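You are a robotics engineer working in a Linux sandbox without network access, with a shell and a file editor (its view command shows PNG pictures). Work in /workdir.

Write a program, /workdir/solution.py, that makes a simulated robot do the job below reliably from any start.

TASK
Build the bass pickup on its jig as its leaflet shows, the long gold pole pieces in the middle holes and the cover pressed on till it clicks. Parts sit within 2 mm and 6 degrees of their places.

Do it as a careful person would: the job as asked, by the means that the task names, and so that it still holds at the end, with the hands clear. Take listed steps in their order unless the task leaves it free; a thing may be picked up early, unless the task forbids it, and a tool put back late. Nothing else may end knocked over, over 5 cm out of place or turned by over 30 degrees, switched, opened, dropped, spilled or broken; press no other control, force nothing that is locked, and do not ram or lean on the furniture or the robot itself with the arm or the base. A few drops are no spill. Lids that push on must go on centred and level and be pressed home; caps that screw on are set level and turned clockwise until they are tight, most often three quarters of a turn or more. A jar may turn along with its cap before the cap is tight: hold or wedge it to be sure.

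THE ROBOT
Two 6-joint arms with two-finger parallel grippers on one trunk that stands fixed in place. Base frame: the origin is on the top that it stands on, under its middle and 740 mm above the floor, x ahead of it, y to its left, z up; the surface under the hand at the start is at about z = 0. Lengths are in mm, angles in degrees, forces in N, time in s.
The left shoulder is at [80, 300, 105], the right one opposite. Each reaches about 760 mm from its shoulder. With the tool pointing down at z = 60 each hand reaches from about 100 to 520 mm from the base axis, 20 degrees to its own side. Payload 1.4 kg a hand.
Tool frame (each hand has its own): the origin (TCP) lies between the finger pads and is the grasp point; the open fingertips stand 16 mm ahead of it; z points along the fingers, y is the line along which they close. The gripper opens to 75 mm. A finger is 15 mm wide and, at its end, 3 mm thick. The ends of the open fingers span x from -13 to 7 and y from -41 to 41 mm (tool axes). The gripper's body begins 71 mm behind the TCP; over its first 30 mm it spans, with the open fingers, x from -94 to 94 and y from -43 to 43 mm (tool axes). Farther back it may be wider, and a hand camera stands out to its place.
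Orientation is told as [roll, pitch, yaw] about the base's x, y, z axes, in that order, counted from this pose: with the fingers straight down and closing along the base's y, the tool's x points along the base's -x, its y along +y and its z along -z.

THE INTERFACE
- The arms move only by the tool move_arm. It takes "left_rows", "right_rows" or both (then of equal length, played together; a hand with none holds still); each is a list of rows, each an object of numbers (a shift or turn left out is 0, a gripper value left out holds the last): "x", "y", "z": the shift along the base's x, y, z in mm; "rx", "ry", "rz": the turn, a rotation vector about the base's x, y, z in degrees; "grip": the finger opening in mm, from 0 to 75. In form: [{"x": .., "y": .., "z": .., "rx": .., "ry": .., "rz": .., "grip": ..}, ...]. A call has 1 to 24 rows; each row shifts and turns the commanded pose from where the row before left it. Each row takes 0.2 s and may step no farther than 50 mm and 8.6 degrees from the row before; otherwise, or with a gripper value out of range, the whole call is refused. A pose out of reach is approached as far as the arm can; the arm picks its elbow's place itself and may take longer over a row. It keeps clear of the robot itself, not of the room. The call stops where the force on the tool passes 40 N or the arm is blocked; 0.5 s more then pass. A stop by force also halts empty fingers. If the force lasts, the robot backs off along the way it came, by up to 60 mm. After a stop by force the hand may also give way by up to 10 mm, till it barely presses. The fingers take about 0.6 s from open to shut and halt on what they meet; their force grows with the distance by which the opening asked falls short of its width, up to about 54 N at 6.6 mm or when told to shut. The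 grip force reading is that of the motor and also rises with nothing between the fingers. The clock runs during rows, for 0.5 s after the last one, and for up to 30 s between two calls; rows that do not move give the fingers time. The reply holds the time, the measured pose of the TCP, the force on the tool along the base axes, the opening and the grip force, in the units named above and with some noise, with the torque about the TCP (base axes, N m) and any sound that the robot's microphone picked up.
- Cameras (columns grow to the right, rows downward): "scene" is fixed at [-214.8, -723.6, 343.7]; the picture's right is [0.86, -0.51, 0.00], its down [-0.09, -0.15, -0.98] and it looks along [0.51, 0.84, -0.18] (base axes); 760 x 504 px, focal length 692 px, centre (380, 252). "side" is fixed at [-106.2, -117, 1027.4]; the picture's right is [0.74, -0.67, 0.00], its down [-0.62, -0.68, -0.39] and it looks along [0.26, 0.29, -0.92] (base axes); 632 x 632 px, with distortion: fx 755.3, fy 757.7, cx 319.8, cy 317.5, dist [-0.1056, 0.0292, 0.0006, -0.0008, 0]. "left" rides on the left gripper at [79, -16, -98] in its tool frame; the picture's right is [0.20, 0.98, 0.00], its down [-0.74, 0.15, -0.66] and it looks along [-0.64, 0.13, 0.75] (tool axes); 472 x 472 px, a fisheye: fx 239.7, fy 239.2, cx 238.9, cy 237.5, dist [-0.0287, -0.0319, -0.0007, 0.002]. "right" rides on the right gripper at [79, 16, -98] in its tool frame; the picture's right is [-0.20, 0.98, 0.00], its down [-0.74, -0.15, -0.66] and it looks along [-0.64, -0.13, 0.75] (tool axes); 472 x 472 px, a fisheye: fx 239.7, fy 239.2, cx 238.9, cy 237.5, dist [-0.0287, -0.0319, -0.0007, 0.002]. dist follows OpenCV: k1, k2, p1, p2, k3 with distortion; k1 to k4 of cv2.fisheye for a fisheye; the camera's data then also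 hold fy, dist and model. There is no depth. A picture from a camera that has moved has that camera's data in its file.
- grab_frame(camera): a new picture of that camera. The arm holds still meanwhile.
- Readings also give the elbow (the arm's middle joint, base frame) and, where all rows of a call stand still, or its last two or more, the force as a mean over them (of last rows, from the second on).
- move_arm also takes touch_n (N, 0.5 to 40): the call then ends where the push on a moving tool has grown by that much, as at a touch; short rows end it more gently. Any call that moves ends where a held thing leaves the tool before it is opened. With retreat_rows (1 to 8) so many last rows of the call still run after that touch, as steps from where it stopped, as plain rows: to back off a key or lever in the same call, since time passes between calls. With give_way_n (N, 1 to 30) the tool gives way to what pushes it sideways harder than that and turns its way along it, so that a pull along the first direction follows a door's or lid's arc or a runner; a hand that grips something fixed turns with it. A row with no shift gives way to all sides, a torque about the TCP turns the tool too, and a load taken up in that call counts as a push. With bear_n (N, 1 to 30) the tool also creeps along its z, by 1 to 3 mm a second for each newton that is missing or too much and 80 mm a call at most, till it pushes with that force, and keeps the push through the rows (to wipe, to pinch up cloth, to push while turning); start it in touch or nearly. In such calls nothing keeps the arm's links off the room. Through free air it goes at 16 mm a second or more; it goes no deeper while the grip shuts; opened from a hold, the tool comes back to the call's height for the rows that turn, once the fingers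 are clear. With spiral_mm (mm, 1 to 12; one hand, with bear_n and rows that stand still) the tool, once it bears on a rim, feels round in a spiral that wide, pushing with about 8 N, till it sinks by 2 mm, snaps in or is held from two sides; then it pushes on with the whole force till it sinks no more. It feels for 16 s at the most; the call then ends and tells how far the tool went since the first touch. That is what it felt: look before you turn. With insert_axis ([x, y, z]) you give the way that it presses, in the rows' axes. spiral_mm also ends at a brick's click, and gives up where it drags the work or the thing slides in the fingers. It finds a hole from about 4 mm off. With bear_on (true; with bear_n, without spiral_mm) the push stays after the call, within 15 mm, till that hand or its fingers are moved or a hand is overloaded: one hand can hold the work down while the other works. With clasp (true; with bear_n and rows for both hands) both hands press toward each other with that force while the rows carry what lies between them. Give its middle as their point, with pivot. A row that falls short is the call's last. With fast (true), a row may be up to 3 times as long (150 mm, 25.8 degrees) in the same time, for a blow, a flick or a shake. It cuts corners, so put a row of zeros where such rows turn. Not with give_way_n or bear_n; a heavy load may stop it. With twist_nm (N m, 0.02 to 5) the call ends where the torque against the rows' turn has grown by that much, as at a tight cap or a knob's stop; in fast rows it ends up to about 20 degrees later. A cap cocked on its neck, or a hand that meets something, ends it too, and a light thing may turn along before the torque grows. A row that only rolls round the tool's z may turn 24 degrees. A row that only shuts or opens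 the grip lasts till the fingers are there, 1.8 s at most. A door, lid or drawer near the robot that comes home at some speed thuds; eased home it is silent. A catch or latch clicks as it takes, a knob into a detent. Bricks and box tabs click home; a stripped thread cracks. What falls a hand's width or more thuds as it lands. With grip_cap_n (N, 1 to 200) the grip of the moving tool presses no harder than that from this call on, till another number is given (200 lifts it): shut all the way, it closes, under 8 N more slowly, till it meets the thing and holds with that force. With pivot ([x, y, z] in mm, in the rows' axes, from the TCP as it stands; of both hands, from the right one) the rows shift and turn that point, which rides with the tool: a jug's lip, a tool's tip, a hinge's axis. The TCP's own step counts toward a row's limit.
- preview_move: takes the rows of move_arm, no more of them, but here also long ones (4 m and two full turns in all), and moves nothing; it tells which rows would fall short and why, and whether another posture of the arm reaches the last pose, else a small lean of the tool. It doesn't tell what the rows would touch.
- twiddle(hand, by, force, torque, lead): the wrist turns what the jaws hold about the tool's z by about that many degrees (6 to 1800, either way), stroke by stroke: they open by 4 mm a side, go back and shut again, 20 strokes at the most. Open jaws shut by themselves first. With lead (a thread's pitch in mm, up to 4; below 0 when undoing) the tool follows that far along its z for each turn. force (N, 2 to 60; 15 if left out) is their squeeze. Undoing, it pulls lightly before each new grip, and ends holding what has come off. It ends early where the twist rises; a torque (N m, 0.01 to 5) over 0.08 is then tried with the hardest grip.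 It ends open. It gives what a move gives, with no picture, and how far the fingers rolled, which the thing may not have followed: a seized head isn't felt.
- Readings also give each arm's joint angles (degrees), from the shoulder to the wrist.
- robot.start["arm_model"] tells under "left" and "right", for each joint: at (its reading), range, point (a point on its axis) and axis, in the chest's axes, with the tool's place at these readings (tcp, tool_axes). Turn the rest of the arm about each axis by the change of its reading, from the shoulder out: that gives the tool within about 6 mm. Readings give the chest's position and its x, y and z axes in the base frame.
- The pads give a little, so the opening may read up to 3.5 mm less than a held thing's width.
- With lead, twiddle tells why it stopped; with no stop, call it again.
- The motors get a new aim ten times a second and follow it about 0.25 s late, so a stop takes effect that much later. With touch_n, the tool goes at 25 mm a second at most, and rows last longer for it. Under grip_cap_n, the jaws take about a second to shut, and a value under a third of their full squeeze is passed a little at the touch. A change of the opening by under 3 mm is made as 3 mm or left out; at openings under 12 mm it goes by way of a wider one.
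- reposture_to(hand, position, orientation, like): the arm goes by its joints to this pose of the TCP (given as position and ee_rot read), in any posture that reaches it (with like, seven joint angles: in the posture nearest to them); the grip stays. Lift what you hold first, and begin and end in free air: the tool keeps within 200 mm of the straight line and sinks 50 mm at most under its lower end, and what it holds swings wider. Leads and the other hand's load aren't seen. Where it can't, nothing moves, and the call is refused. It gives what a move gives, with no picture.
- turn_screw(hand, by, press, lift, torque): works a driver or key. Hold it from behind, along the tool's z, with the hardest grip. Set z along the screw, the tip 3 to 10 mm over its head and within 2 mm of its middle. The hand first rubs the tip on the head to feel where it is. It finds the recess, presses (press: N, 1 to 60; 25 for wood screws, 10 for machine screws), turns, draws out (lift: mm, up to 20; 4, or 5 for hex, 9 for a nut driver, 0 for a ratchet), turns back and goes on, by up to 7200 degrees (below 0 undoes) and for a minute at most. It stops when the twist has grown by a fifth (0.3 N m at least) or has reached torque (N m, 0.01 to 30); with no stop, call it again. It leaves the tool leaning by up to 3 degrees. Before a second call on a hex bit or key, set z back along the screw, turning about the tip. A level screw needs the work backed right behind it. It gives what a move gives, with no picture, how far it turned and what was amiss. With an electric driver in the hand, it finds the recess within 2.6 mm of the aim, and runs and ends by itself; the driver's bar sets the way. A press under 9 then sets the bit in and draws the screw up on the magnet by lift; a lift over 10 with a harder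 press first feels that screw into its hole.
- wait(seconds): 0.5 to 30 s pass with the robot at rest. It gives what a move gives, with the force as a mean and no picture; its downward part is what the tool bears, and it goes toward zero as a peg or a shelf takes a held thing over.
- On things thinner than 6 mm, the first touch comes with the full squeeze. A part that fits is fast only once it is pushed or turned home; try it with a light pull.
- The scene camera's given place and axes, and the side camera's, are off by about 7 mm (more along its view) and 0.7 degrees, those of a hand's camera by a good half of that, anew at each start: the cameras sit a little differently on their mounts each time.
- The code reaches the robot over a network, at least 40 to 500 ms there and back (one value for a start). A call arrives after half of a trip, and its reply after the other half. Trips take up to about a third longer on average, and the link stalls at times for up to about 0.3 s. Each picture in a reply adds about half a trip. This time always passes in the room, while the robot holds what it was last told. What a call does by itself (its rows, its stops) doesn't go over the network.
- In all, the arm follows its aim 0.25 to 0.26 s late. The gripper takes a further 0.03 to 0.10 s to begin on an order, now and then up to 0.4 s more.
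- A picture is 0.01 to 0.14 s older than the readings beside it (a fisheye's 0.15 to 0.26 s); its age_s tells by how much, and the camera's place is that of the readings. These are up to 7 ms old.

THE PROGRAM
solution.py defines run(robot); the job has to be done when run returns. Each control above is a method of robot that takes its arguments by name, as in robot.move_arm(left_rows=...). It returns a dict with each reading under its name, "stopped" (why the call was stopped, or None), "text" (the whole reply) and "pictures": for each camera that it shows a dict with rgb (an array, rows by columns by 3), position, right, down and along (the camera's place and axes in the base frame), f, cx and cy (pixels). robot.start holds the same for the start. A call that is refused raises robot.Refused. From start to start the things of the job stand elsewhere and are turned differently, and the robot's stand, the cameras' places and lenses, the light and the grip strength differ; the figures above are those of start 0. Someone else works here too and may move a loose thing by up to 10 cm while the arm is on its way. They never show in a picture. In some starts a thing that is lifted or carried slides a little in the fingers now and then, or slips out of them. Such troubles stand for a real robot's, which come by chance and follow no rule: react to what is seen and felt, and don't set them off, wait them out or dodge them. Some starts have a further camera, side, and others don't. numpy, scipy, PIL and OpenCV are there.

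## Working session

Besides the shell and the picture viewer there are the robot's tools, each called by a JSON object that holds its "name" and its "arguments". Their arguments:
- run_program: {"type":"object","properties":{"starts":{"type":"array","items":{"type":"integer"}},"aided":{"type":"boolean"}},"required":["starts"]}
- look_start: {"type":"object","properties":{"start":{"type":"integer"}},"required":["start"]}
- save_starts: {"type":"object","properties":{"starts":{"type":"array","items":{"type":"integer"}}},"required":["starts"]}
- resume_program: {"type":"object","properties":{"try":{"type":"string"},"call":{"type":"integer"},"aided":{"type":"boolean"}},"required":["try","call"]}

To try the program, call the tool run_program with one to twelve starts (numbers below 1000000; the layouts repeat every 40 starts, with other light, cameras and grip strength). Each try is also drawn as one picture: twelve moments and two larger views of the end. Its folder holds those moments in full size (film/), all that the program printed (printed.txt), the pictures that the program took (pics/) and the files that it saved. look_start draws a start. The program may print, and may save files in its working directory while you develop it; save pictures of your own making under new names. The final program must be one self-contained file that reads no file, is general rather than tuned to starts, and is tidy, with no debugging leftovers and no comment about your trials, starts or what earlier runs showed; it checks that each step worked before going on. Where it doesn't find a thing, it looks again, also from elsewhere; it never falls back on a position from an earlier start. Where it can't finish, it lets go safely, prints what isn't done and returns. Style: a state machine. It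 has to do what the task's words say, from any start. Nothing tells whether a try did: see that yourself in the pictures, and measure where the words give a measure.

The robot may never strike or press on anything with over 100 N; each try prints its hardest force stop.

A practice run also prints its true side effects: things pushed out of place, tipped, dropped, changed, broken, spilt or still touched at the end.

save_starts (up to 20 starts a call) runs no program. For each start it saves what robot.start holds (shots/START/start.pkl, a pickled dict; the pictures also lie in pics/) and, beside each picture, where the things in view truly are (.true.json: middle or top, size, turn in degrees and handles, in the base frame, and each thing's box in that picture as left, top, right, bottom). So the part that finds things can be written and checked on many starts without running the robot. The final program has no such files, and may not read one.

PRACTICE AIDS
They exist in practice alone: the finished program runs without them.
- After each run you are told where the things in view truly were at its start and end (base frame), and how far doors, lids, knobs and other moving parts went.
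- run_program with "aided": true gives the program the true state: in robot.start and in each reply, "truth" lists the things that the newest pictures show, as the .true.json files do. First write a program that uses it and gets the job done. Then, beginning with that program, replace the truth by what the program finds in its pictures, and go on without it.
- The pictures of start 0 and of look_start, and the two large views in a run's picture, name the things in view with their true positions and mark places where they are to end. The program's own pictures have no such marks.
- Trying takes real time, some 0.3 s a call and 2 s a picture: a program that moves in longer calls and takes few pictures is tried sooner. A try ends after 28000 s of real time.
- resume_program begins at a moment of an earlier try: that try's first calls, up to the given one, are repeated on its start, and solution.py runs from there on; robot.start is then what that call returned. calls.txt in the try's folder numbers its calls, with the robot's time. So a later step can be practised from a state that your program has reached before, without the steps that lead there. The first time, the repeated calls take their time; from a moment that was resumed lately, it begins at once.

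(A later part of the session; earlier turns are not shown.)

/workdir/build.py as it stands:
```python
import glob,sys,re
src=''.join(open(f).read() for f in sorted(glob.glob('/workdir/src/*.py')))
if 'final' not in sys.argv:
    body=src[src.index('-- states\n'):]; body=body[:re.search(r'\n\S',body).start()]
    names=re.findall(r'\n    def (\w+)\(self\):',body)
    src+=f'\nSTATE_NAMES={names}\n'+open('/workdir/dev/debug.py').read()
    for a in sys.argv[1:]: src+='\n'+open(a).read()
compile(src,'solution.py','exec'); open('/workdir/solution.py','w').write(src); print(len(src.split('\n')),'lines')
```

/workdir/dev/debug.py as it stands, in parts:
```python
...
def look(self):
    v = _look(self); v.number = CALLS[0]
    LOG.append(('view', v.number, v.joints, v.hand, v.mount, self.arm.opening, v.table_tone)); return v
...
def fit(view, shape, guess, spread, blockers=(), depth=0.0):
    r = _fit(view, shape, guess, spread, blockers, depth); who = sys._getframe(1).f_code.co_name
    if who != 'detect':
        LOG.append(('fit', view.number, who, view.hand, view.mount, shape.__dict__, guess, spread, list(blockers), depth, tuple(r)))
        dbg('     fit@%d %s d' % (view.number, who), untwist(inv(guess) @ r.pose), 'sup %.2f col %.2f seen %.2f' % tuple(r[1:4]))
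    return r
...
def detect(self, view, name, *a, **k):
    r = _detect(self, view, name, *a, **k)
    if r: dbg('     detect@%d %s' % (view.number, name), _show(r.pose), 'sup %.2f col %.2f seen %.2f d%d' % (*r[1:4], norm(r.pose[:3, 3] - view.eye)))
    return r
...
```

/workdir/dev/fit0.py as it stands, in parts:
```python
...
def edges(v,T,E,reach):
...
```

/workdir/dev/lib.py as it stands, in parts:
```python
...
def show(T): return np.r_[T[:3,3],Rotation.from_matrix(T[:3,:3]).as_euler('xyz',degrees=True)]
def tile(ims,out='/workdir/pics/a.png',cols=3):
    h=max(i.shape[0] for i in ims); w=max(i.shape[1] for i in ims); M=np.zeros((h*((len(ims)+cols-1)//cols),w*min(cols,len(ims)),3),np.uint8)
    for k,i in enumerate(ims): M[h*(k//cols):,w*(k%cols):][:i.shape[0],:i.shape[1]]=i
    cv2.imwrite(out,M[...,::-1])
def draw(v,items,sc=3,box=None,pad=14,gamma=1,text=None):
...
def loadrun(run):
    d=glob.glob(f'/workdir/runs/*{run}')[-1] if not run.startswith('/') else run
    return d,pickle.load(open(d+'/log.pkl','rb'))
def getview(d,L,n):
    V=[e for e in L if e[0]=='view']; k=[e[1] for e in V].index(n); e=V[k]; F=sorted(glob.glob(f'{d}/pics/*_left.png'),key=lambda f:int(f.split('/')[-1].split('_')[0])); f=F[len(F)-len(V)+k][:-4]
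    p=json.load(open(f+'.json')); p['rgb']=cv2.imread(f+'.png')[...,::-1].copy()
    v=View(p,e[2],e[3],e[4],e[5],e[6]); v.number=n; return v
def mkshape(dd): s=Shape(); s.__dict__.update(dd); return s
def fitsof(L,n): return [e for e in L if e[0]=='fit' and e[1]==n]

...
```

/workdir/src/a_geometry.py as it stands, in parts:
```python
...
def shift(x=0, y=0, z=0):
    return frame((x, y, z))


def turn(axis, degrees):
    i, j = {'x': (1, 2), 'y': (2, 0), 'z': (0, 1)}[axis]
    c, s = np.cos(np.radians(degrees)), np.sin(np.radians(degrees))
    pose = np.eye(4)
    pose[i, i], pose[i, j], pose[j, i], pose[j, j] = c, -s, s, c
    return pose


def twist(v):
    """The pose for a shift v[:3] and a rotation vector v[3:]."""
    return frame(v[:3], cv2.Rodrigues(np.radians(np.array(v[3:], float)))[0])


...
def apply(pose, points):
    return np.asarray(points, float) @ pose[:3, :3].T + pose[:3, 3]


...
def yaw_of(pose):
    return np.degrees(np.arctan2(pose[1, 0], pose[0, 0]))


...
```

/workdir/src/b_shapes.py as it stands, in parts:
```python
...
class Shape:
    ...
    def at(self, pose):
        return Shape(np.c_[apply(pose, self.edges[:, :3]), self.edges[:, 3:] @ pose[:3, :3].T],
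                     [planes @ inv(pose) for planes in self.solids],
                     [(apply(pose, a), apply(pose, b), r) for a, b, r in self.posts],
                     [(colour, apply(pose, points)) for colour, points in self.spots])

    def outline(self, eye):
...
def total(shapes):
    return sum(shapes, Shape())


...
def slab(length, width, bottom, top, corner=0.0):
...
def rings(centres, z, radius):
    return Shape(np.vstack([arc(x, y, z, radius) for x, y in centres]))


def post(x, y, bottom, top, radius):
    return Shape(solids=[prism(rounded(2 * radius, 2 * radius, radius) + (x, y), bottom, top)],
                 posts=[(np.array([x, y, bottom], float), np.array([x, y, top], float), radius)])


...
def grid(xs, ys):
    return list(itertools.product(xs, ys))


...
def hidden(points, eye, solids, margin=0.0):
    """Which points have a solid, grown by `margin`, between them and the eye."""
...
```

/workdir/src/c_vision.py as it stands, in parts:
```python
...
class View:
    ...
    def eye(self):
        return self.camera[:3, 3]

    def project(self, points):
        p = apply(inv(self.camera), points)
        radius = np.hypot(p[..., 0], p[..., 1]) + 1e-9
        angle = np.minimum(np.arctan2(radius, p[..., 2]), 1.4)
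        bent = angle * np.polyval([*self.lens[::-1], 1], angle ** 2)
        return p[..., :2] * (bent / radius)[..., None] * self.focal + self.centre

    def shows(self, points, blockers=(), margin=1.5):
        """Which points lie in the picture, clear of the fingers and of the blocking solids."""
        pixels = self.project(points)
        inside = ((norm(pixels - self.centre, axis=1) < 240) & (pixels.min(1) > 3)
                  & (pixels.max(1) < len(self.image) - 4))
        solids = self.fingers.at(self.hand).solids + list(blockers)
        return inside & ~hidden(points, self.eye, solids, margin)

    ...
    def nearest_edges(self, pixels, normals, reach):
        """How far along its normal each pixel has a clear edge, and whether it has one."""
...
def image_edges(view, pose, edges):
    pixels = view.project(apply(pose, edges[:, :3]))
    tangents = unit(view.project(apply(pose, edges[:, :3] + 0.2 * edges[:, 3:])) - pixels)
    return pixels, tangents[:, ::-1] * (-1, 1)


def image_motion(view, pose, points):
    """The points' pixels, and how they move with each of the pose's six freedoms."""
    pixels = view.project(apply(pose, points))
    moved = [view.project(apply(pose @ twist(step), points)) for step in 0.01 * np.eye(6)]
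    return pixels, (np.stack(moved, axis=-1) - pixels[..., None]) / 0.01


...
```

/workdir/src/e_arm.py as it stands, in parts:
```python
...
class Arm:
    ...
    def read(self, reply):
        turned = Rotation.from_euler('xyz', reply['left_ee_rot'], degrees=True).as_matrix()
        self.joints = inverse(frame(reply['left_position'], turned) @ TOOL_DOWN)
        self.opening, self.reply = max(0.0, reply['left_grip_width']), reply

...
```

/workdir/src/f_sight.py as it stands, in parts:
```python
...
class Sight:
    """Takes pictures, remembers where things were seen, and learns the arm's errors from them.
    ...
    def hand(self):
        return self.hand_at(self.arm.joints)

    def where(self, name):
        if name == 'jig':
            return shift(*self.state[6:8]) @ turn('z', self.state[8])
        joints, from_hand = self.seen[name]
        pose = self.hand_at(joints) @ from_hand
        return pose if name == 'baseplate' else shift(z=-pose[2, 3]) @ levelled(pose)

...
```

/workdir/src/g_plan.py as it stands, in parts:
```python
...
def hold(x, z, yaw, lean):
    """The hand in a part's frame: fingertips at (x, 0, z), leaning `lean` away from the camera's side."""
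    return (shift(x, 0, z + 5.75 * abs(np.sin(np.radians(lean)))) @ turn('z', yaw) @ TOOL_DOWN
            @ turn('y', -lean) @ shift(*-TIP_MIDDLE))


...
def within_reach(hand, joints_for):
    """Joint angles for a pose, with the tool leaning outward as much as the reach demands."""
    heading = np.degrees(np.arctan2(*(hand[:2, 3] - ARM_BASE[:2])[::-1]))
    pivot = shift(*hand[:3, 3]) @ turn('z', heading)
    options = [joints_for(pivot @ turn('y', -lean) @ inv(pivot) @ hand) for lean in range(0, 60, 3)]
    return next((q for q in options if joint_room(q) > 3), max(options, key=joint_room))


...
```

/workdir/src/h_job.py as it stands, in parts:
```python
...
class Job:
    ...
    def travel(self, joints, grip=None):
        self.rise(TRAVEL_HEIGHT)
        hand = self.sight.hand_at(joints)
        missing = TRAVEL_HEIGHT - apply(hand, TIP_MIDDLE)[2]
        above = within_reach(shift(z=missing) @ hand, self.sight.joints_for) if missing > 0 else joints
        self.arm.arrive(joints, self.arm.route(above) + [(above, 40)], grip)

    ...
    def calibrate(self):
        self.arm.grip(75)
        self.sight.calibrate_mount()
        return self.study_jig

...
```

View /workdir/pics/a.png

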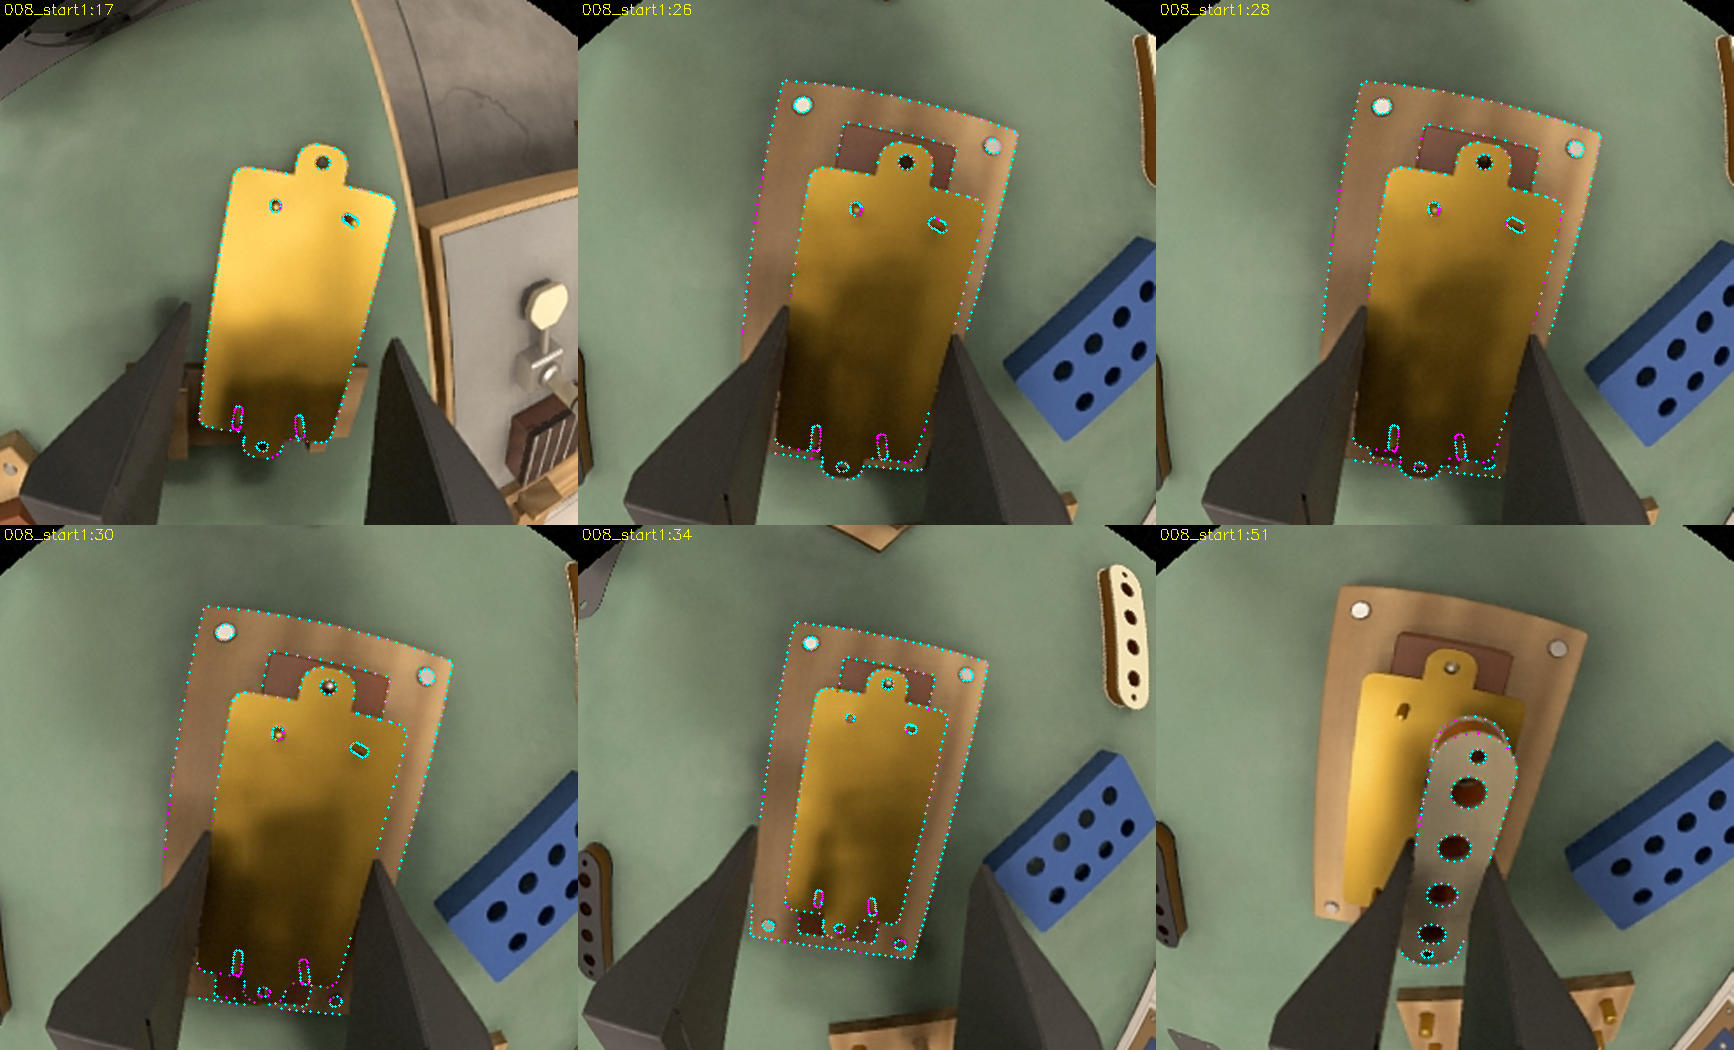

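```bash
cd /workdir && cat > dev/bundle.py <<'EOF'
# joint fit of shape parameters over several views
def bundle(build,P,free,items,rounds=(2.5,2,1.5,1.5,1.5),verbose=True):
    """items: list of [view,pose,blockers(,key)]; build(P,key)->Shape"""
    P=dict(P); n=len(free)
    for reach in rounds:
        rowsA=[];rowsb=[];W=[]
        for k,it in enumerate(items):
            v,pose,bl=it[:3]; key=it[3] if len(it)>3 else None
            sh=build(P,key); eye=apply(inv(pose),v.eye); E=sh.outline(eye)
            ok=~hidden(E[:,:3],eye,sh.solids,-0.15)&v.shows(apply(pose,E[:,:3]),bl)
            px,nr=image_edges(v,pose,E[ok]); off,clear=v.nearest_edges(px,nr,reach)
            gaps=px[None]-px[:,None]; beside=np.abs((gaps*nr[:,None]).sum(2))
            crowded=((beside>0.5)&(beside<3)&(norm(gaps,axis=2)<4.5)&(np.abs(nr@nr.T)>0.96)).any(1)
            A=np.zeros((len(px),n+6*len(items)))
            A[:,n+6*k:n+6*k+6]=(image_motion(v,pose,E[ok,:3])[1]*nr[...,None]).sum(1)
            for j,f in enumerate(free):
                for h in (1e-3,-1e-3):
                    Q=dict(P);Q[f]+=h; E2=build(Q,key).outline(eye)
                    if len(E2)==len(E): break
                A[:,j]=((v.project(apply(pose,E2[ok,:3]))-px)*nr).sum(1)/h
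            rowsA.append(A);rowsb.append(off);W.append(clear*np.where(crowded,.1,1))
        A=np.vstack(rowsA);b=np.concatenate(rowsb);W=np.concatenate(W);x=np.zeros(A.shape[1])
        for _ in range(8):
            w=W/(1+((b-A@x)/(reach/4))**2); H=A.T@(A*w[:,None])+np.eye(len(x))*.02; x=np.linalg.solve(H,A.T@(w*b))
        for j,f in enumerate(free): P[f]+=x[j]
        for k,it in enumerate(items): it[1]=it[1]@twist(x[n+6*k:n+6*k+6])
    r=b-A@x; C=np.sqrt(np.diag(inv(H)))*.25
    if verbose: print('med|r| %.3f'%np.median(abs(r[W>0])),' '.join('%s=%.2f(%.2f)'%(f,P[f],C[j]) for j,f in enumerate(free)))
    return P
EOF
cat > dev/t11.py <<'EOF'
exec(open('/workdir/dev/lib.py').read()); exec(open('/workdir/dev/bundle.py').read())
P=dict(BL=163.7,BW=91.7,bt=-18.,bb=-28.,KL=132.,KW=39.,sx=72.,sy=36.,sz=-15.5,sr=2.95,pl=100.,pw=54.,el=124.,ew=16.,t=2.5,hx=56.,hr=2.35,px=39.5,py=12.,ph=13.6,pr=1.55,dx=0.,dy=0.,da=0.,pc=4.3,ec=6.3)
def plate(P):
    body, ears = slab(P['pl'], P['pw'], 0, P['t'], P['pc']), slab(P['el'], P['ew'], 0, P['t'], P['ec'])
    body.edges = body.edges[np.abs(body.edges[:, 1]) > 10]
    ears.edges = ears.edges[np.abs(ears.edges[:, 0]) > 52.3]
    return (body + ears + rings(grid((-P['hx'], P['hx']), [0]), P['t'], P['hr'])+ total(post(x, y, P['t'], P['ph'], P['pr']) for x, y in grid((-P['px'],P['px']), (-P['py'],P['py']))))
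def jig(P): return slab(P['BL'],P['BW'],P['bb'],P['bt'])+slab(P['KL'],P['KW'],P['bt'],0)+rings(grid((-P['sx'],P['sx']),(-P['sy'],P['sy'])),P['sz'],P['sr'])
def build(P,key):
    if key=='jig': return jig(P)
    if key=='plate': return plate(P)
    return jig(P)+plate(P).at(shift(P['dx'],P['dy'])@turn('z',P['da']))
items=[]
for run in ('008_start1','008_start13'):
    d,L=loadrun(run)
    for e in L:
        if e[0]=='view' and e[1]<(13 if run=='008_start1' else 20):
            v=getview(d,L,e[1]); S=Sight.__new__(Sight); S.doubt=np.eye(9)*4
            for name,key,dz in (('jig','jig',28),('baseplate','plate',0)):
                r=S.detect(v,name)
                if r and r.quality>.8 and norm(r.pose[:3,3]-v.eye)<260: items.append([v,r.pose@shift(z=dz),(),key]); print(run,e[1],name,show(r.pose))
d,L=loadrun('008_start1')
for n in (34,35,37,51):
    try: v=getview(d,L,n)
    except: continue
    F=[e for e in fitsof(L,34) if e[2]=='release'][0]; pose=F[10][0]; bl=()
    if n==51: e=fitsof(L,51)[0]; bl=mkshape(e[5]).at(e[10][0]).solids
    r=fit(v,build(P,'both'),pose,(4,4,4,2,2,2),bl); print(n,r.support)
    items.append([v,r.pose,bl,'both'])
for e in L:
    if e[0]=='fit' and e[2]=='sight_source' and e[1]<20: v=getview(d,L,e[1]); items.append([v,v.hand@inv(e[3])@e[10][0],(),'plate'])
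Q=bundle(build,P,[k for k in P if k not in('el',)],items,(3,3,2.5,2,2,1.5,1.5))
tile([draw(it[0],[(build(Q,it[3]),it[1],it[2])],2.6) for it in items if it[3]=='both'])
EOF
python dev/t11.py
```

```text
008_start1 7 jig [269.62 104.91  -0.20   0.10   1.23  92.18]
008_start1 9 jig [273.10 109.89  -0.26   0.27   0.64  89.27]
008_start1 11 jig [273.51 112.96  -1.15   0.18   0.05  89.99]
008_start13 2 jig [263.89 308.87 -11.37   0.71   0.63  90.89]
008_start13 3 jig [264.01 309.56 -12.52  -3.94   0.31  90.63]
008_start13 5 jig [245.32 306.64  -1.37   0.74   0.85  90.07]
008_start13 7 jig [248.36 309.47  -0.31   0.29   0.23  91.32]
008_start13 7 baseplate [164.62 172.06   2.65  -0.24  -0.26  89.98]
008_start13 9 jig [246.10 311.45  -0.61  -0.41   0.08  90.73]
008_start13 12 baseplate [ 158.24  171.41    3.90    0.77    2.90   88.74]
008_start13 14 baseplate [ 158.25  172.74    5.40    0.70    1.42   89.06]
008_start13 18 baseplate [ 158.18  172.66    4.78    0.50    1.35   89.30]
34 0.7132453345471097
37 0.7643610785463071
51 0.751937984496124
med|r| 0.119 BL=156.39(0.13) BW=87.48(0.07) bt=-14.73(0.05) bb=-14.80(0.05) KL=125.82(0.11) KW=36.84(0.04) sx=68.86(0.06) sy=34.53(0.03) sz=-12.10(0.06) sr=2.68(0.01) pl=100.11(0.07) pw=54.14(0.04) ew=16.16(0.05) t=0.06(0.04) hx=56.10(0.04) hr=2.42(0.02) px=39.59(0.03) py=11.98(0.02) ph=8.50(0.08) pr=1.83(0.01) dx=1.60(0.04) dy=0.28(0.03) da=0.02(0.03) pc=4.32(0.07) ec=6.20(0.11)
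```

View /workdir/pics/a.png

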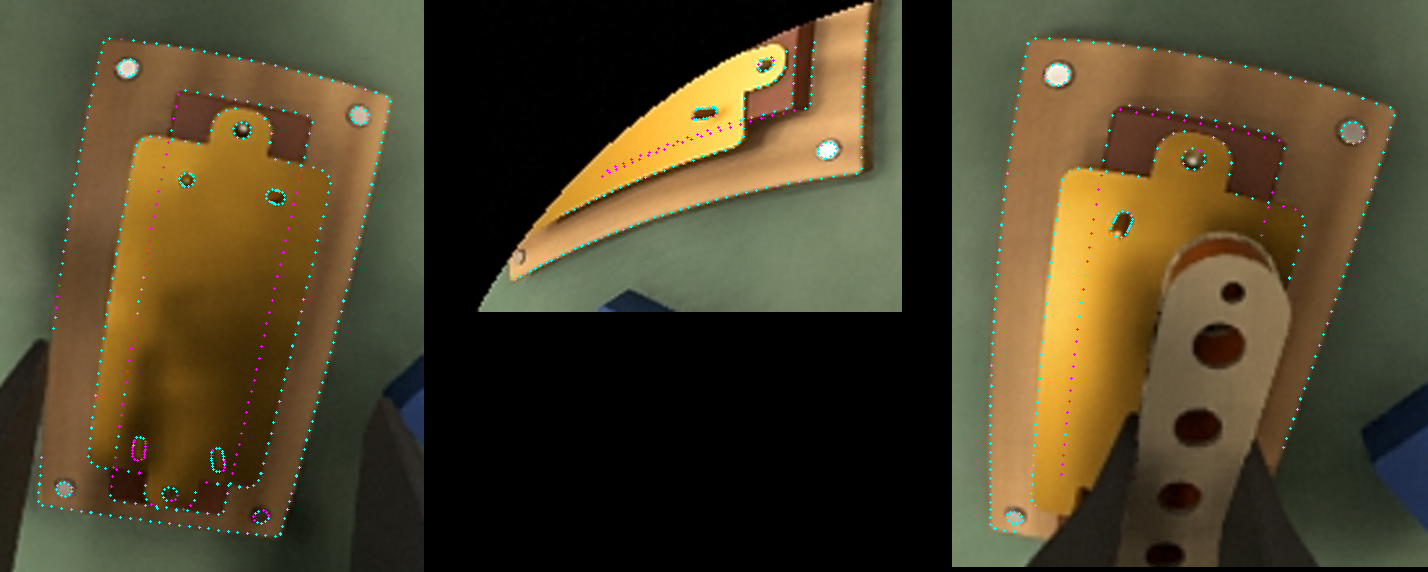

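```bash
cd /workdir && cat > dev/h2.py <<'EOF'
def hook(job,spy):
    def go():
        job.calibrate()
        S=job.sight
        S.state[:6]=[0,0.4,-0.95,-1.8,0.8,-1.9]
        J=shift(273,110,0)
        for spin,dx,dy,h,lean in ((-90,0,0,55,5),(-90,70,0,55,-10),(-45,50,70,55,0),(-45,50,-70,55,0),(0,0,80,55,5),(0,0,-80,55,5),(0,80,0,55,-10),(40,0,0,55,5),(40,70,0,55,-10),(90,0,0,55,5),(90,60,0,55,-10),(90,-20,0,55,-20)):
            hand=J@turn('z',-45+spin)@shift(-dx,dy)@hold(0,h,0,lean)
            q=within_reach(hand,S.joints_for)
            job.travel(q); S.look()
    job.run=go
EOF
python build.py dev/h2.py; grep -n "" runs/008_start1/calls.txt | sed -n '10,14p;31,36p' | cut -c1-120
```

```text
1191 lines
10:10 27.0 s move_arm
11:11 27.2 s grab_frame
12:12 33.4 s move_arm
13:13 33.6 s grab_frame
14:14 39.0 s move_arm
31:31 62.2 s move_arm
32:32 64.4 s move_arm
33:33 65.7 s move_arm
34:34 65.9 s grab_frame
35:35 67.6 s move_arm
36:36 72.9 s move_arm
```

{"name": "resume_program", "arguments": {"try": "008_start1", "call": 33}}

```text
start 1: the program ran to its end; ended at 131 s after 38 calls; force stops 0; side effects: none; picture: runs/009_start1/film.png
truly, at the start (base frame, mm): brass baseplate middle [212.0, 317.0, 17.0], turned 150.0 degrees; black coil middle [109.0, 20.0, 8.0], turned 84.0 degrees; cream coil middle [381.0, 241.0, 8.0], turned -79.0 degrees; short silver pole piece middle [339.0, -75.0, 16.0], turned -73.0 degrees; long gold pole piece middle [403.0, -11.0, 17.0], turned -73.0 degrees; long gold pole piece middle [288.0, -47.0, 17.0], turned -73.0 degrees; short silver pole piece middle [377.0, -63.0, 16.0], turned -73.0 degrees; short silver pole piece middle [365.0, -23.0, 16.0], turned -73.0 degrees; long gold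 pole piece middle [301.0, -87.0, 17.0], turned -73.0 degrees; long gold pole piece middle [415.0, -51.0, 17.0], turned -73.0 degrees; short silver pole piece middle [326.0, -35.0, 16.0], turned -73.0 degrees; blue pickup cover middle [380.0, 114.0, 9.0], turned -124.0 degrees; cream pickup ring middle [385.0, -292.0, 18.0], turned -90.0 degrees; ribbed parts board middle [430.0, -250.0, 7.0], turned -90.0 degrees; cream pickup ring middle [385.0, -208.0, 18.0], turned -90.0 degrees; white pickguard middle [481.0, -248.0, 16.0], turned -90.0 degrees
truly, at the end (base frame, mm): brass baseplate middle [260.0, 110.0, 35.0], turned 90.0 degrees; black coil middle [109.0, 20.0, 8.0], turned 84.0 degrees; cream coil middle [381.0, 241.0, 8.0], turned -79.0 degrees; short silver pole piece middle [339.0, -75.0, 16.0], turned -73.0 degrees; long gold pole piece middle [403.0, -11.0, 17.0], turned -73.0 degrees; long gold pole piece middle [288.0, -47.0, 17.0], turned -73.0 degrees; short silver pole piece middle [377.0, -63.0, 16.0], turned -73.0 degrees; short silver pole piece middle [365.0, -23.0, 16.0], turned -73.0 degrees; long gold pole piece middle [301.0, -87.0, 17.0], turned -73.0 degrees; long gold pole piece middle [415.0, -51.0, 17.0], turned -73.0 degrees; short silver pole piece middle [326.0, -35.0, 16.0], turned -73.0 degrees; blue pickup cover middle [380.0, 114.0, 9.0], turned -124.0 degrees; cream pickup ring middle [385.0, -292.0, 18.0], turned -90.0 degrees; ribbed parts board middle [430.0, -250.0, 7.0], turned -90.0 degrees; cream pickup ring middle [385.0, -208.0, 18.0], turned -90.0 degrees; white pickguard middle [481.0, -248.0, 16.0], turned -90.0 degrees
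built 0 calls 38 sim 131 real 33
```

{"name": "resume_program", "arguments": {"try": "008_start1", "call": 10}}

```text
start 1: the program ran to its end; ended at 95 s after 38 calls; force stops 0; side effects: none; picture: runs/010_start1/film.png
truly, at the start (base frame, mm): brass baseplate middle [212.0, 317.0, 17.0], turned 150.0 degrees; black coil middle [109.0, 20.0, 8.0], turned 84.0 degrees; cream coil middle [381.0, 241.0, 8.0], turned -79.0 degrees; short silver pole piece middle [339.0, -75.0, 16.0], turned -73.0 degrees; long gold pole piece middle [403.0, -11.0, 17.0], turned -73.0 degrees; long gold pole piece middle [288.0, -47.0, 17.0], turned -73.0 degrees; short silver pole piece middle [377.0, -63.0, 16.0], turned -73.0 degrees; short silver pole piece middle [365.0, -23.0, 16.0], turned -73.0 degrees; long gold pole piece middle [301.0, -87.0, 17.0], turned -73.0 degrees; long gold pole piece middle [415.0, -51.0, 17.0], turned -73.0 degrees; short silver pole piece middle [326.0, -35.0, 16.0], turned -73.0 degrees; blue pickup cover middle [380.0, 114.0, 9.0], turned -124.0 degrees; cream pickup ring middle [385.0, -292.0, 18.0], turned -90.0 degrees; ribbed parts board middle [430.0, -250.0, 7.0], turned -90.0 degrees; cream pickup ring middle [385.0, -208.0, 18.0], turned -90.0 degrees; white pickguard middle [481.0, -248.0, 16.0], turned -90.0 degrees
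truly, at the end (base frame, mm): brass baseplate middle [212.0, 317.0, 17.0], turned 150.0 degrees; black coil middle [109.0, 20.0, 8.0], turned 84.0 degrees; cream coil middle [381.0, 241.0, 8.0], turned -79.0 degrees; short silver pole piece middle [339.0, -75.0, 16.0], turned -73.0 degrees; long gold pole piece middle [403.0, -11.0, 17.0], turned -73.0 degrees; long gold pole piece middle [288.0, -47.0, 17.0], turned -73.0 degrees; short silver pole piece middle [377.0, -63.0, 16.0], turned -73.0 degrees; short silver pole piece middle [365.0, -23.0, 16.0], turned -73.0 degrees; long gold pole piece middle [301.0, -87.0, 17.0], turned -73.0 degrees; long gold pole piece middle [415.0, -51.0, 17.0], turned -73.0 degrees; short silver pole piece middle [326.0, -35.0, 16.0], turned -73.0 degrees; blue pickup cover middle [380.0, 114.0, 9.0], turned -124.0 degrees; cream pickup ring middle [385.0, -292.0, 18.0], turned -90.0 degrees; ribbed parts board middle [430.0, -250.0, 7.0], turned -90.0 degrees; cream pickup ring middle [385.0, -208.0, 18.0], turned -90.0 degrees; white pickguard middle [481.0, -248.0, 16.0], turned -90.0 degrees
built 0 calls 38 sim 95 real 39
```

```bash
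cd /workdir && grep -h "^   #" runs/009_start1/log.txt | head -8 | cut -c1-120; python - <<'EOF'
exec(open('/workdir/dev/lib.py').read())
ims=[]
for run in ('009_start1','010_start1'):
    d,L=loadrun(run); V=[e[1] for e in L if e[0]=='view'][1:]; print(V)
    for n in V:
        v=getview(d,L,n); ims.append(cv2.resize(v.image.astype(np.uint8)[:400,36:436],(295,295),interpolation=cv2.INTER_AREA))
tile(ims,cols=6)
EOF
```

```text
   #1 t67 move n2  [263.6, 109.9, 91.5] F [1.4, -0.8, -2.6] g 75.1 0.0  
   #3 t68 move n3  [263.8, 110.4, 104.8] F [1.1, -0.9, -3.5] g 75.1 0.0  
   #4 t72 move n16  [261.6, 122.5, 79.0] F [2.3, 0.7, 3.3] g 75.1 0.1  
   #6 t74 move n4  [263.4, 120.2, 94.9] F [0.9, 0.8, -2.8] g 75.1 0.0  
   #7 t77 move n9  [306.7, 162.2, 67.7] F [1.6, 1.6, 3.3] g 75.1 0.1  
   #9 t79 move n5  [308.7, 160.5, 94.3] F [1.9, 0.7, -3.2] g 75.1 0.0  
   #10 t83 move n16  [330.3, 163.9, 70.9] F [0.8, 0.8, 3.3] g 75.1 0.1  
   #12 t85 move n5  [332.7, 162.3, 95.2] F [-0.3, 0.4, -3.6] g 75.1 0.1  
[5, 8, 11, 14, 17, 20, 23, 26, 29, 32, 35, 38]
[5, 8, 11, 14, 17, 20, 23, 26, 29, 32, 35, 38]
```

View /workdir/pics/a.png

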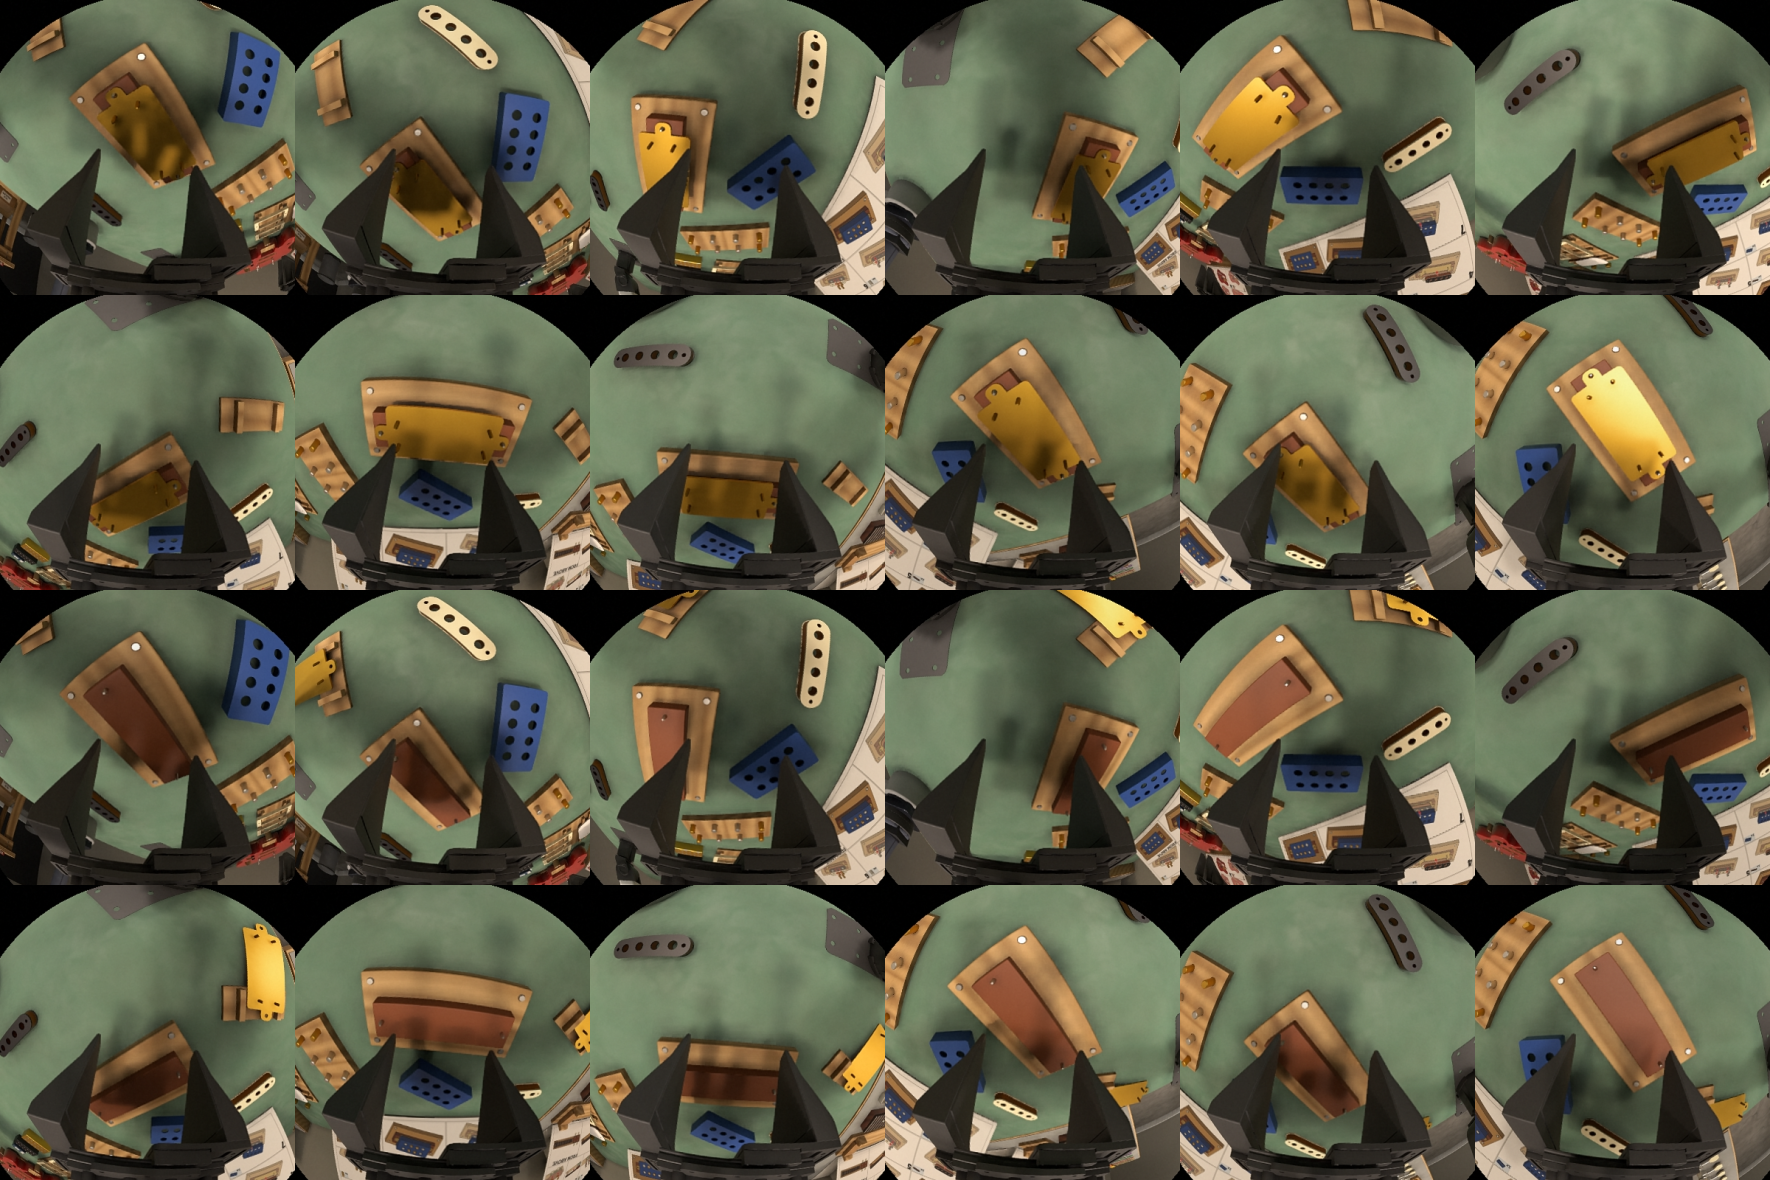

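```bash
cd /workdir && cat > dev/t11.py <<'EOF'
exec(open('/workdir/dev/lib.py').read()); exec(open('/workdir/dev/bundle.py').read())
P=dict(BL=160.,BW=90.,bt=12.,KH=28.,KL=130.,KW=38.,sx=70.,sy=35.,sz=14.5,sr=2.95,pl=100.,pw=54.,el=124.,ew=16.,t=2.5,hx=56.,hr=2.35,px=39.5,py=12.,ph=13.6,pr=1.55,dx=0.,dy=0.,da=0.,pc=4.3,ec=6.3,jh=5.,jr=1.5,cx=0.,cy=0.,ca=0.,vx=0.,vy=0.,va=0.,cl=92.,cw=22.9,ch=16.,vl=98.,vw=52.3,vh=19.,vz=0.,cz=0.,pz=0.,hp=19.,vr=5.55,cr=4.95)
def plate(P):
    body, ears = slab(P['pl'], P['pw'], 0, P['t'], P['pc']), slab(P['el'], P['ew'], 0, P['t'], P['ec'])
    body.edges = body.edges[np.abs(body.edges[:, 1]) > 10]
    ears.edges = ears.edges[np.abs(ears.edges[:, 0]) > 52.3]
    return (body + ears + rings(grid((-P['hx'], P['hx']), [0]), P['t'], P['hr'])+ total(post(x, y, P['t'], P['ph'], P['pr']) for x, y in grid((-P['px'],P['px']), (-P['py'],P['py']))))
def jig(P): return slab(P['BL'],P['BW'],0,P['bt'])+slab(P['KL'],P['KW'],P['bt'],P['KH'])+rings(grid((-P['sx'],P['sx']),(-P['sy'],P['sy'])),P['sz'],P['sr'])
def others(P):
    H=np.array([-1.5,-.5,.5,1.5])*P['hp']
    c=slab(P['cl'],P['cw'],0.3,P['ch'],P['cw']/2)+rings(grid(H,[0]),P['ch'],P['cr'])+rings(grid((-P['px'],P['px']),[0]),P['ch'],2.1)
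    v=slab(P['vl'],P['vw'],0,P['vh'],3.2)+rings(grid(H,(-P['py'],P['py'])),P['vh'],P['vr'])
    return c.at(shift(P['cx'],P['cy'],P['cz'])@turn('z',P['ca']))+v.at(shift(P['vx'],P['vy'],P['vz'])@turn('z',P['va']))
def build(P,key):
    if key=='jig': return jig(P)+others(P)+total(post(x,0,P['KH'],P['KH']+P['jh'],P['jr']) for x in(-P['hx'],P['hx']))
    return jig(P)+plate(P).at(shift(P['dx'],P['dy'],P['KH']+P['pz'])@turn('z',P['da']))+others(P)
J=shift(260,110)@turn('z',-90)
for k,T in (('c',shift(381,241)@turn('z',-79)),('v',shift(380,114)@turn('z',-124))):
    X=inv(J)@T; P[k+'x'],P[k+'y'],P[k+'a']=X[0,3],X[1,3],yaw_of(X)
items=[]
for run,key in (('009_start1','both'),('010_start1','jig')):
    d,L=loadrun(run)
    for n in [e[1] for e in L if e[0]=='view'][1:]:
        v=getview(d,L,n); r=fit(v,build(P,key),shift(273,110)@turn('z',-88),(4,4,4,1,1,2))
        if r.support>.5: items.append([v,r.pose,(),key])
print(len(items))
Q=bundle(build,P,[k for k in P if k not in('el','t','vz','cz','pz','jh','jr')],items,(3,3,2.5,2,2))
Q=bundle(build,Q,[k for k in P if k not in('el',)],items,(2,2,1.5,1.5,1.5))
pickle.dump(Q,open('/workdir/dev/Q.pkl','wb'))
tile([draw(it[0],[(build(Q,it[3]),it[1],it[2])],2.2,np.array([80,50,350,320])) for it in [items[i] for i in (2,4,7,14,16,19)]])
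EOF
time python dev/t11.py
```

```text
24
med|r| 0.190 BL=157.74(0.18) BW=88.22(0.10) bt=12.92(0.03) KH=27.67(0.04) KL=126.42(0.14) KW=37.11(0.04) sx=69.47(0.08) sy=34.77(0.04) sz=15.38(0.04) sr=2.73(0.01) pl=99.34(0.12) pw=53.82(0.07) ew=16.01(0.07) hx=55.53(0.06) hr=2.37(0.02) px=39.18(0.05) py=11.90(0.02) ph=11.77(0.05) pr=1.74(0.01) dx=0.26(0.02) dy=0.39(0.01) da=0.06(0.01) pc=4.42(0.11) ec=7.46(0.16) cx=-130.35(0.15) cy=121.40(0.14) ca=11.14(0.02) vx=-3.87(0.02) vy=118.81(0.13) va=-34.35(0.02) cl=91.71(0.12) cw=22.53(0.04) ch=13.95(0.03) vl=97.23(0.11) vw=52.16(0.06) vh=18.26(0.03) hp=18.89(0.02) vr=5.44(0.01) cr=4.83(0.01)
med|r| 0.135 BL=159.26(0.13) BW=89.05(0.08) bt=13.08(0.04) KH=27.88(0.04) KL=127.57(0.11) KW=37.49(0.04) sx=70.14(0.06) sy=35.08(0.03) sz=15.63(0.04) sr=2.75(0.01) pl=100.10(0.09) pw=54.33(0.05) ew=15.86(0.05) t=0.04(0.02) hx=56.05(0.05) hr=2.41(0.02) px=39.54(0.03) py=12.02(0.01) ph=9.21(0.05) pr=1.79(0.01) dx=0.36(0.01) dy=0.38(0.01) da=0.09(0.01) pc=4.29(0.07) ec=6.15(0.12) jh=5.12(0.07) jr=1.90(0.02) cx=-131.56(0.11) cy=121.56(0.11) ca=11.07(0.02) vx=-3.91(0.02) vy=120.14(0.10) va=-34.32(0.02) cl=91.97(0.10) cw=23.09(0.03) ch=12.98(0.03) vl=98.21(0.09) vw=52.47(0.05) vh=18.99(0.03) vz=-0.72(0.05) cz=2.62(0.06) pz=2.74(0.03) hp=19.06(0.02) vr=5.50(0.01) cr=4.86(0.01)
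real	1m15.555s
user	1m41.461s
sys	0m1.154s
```

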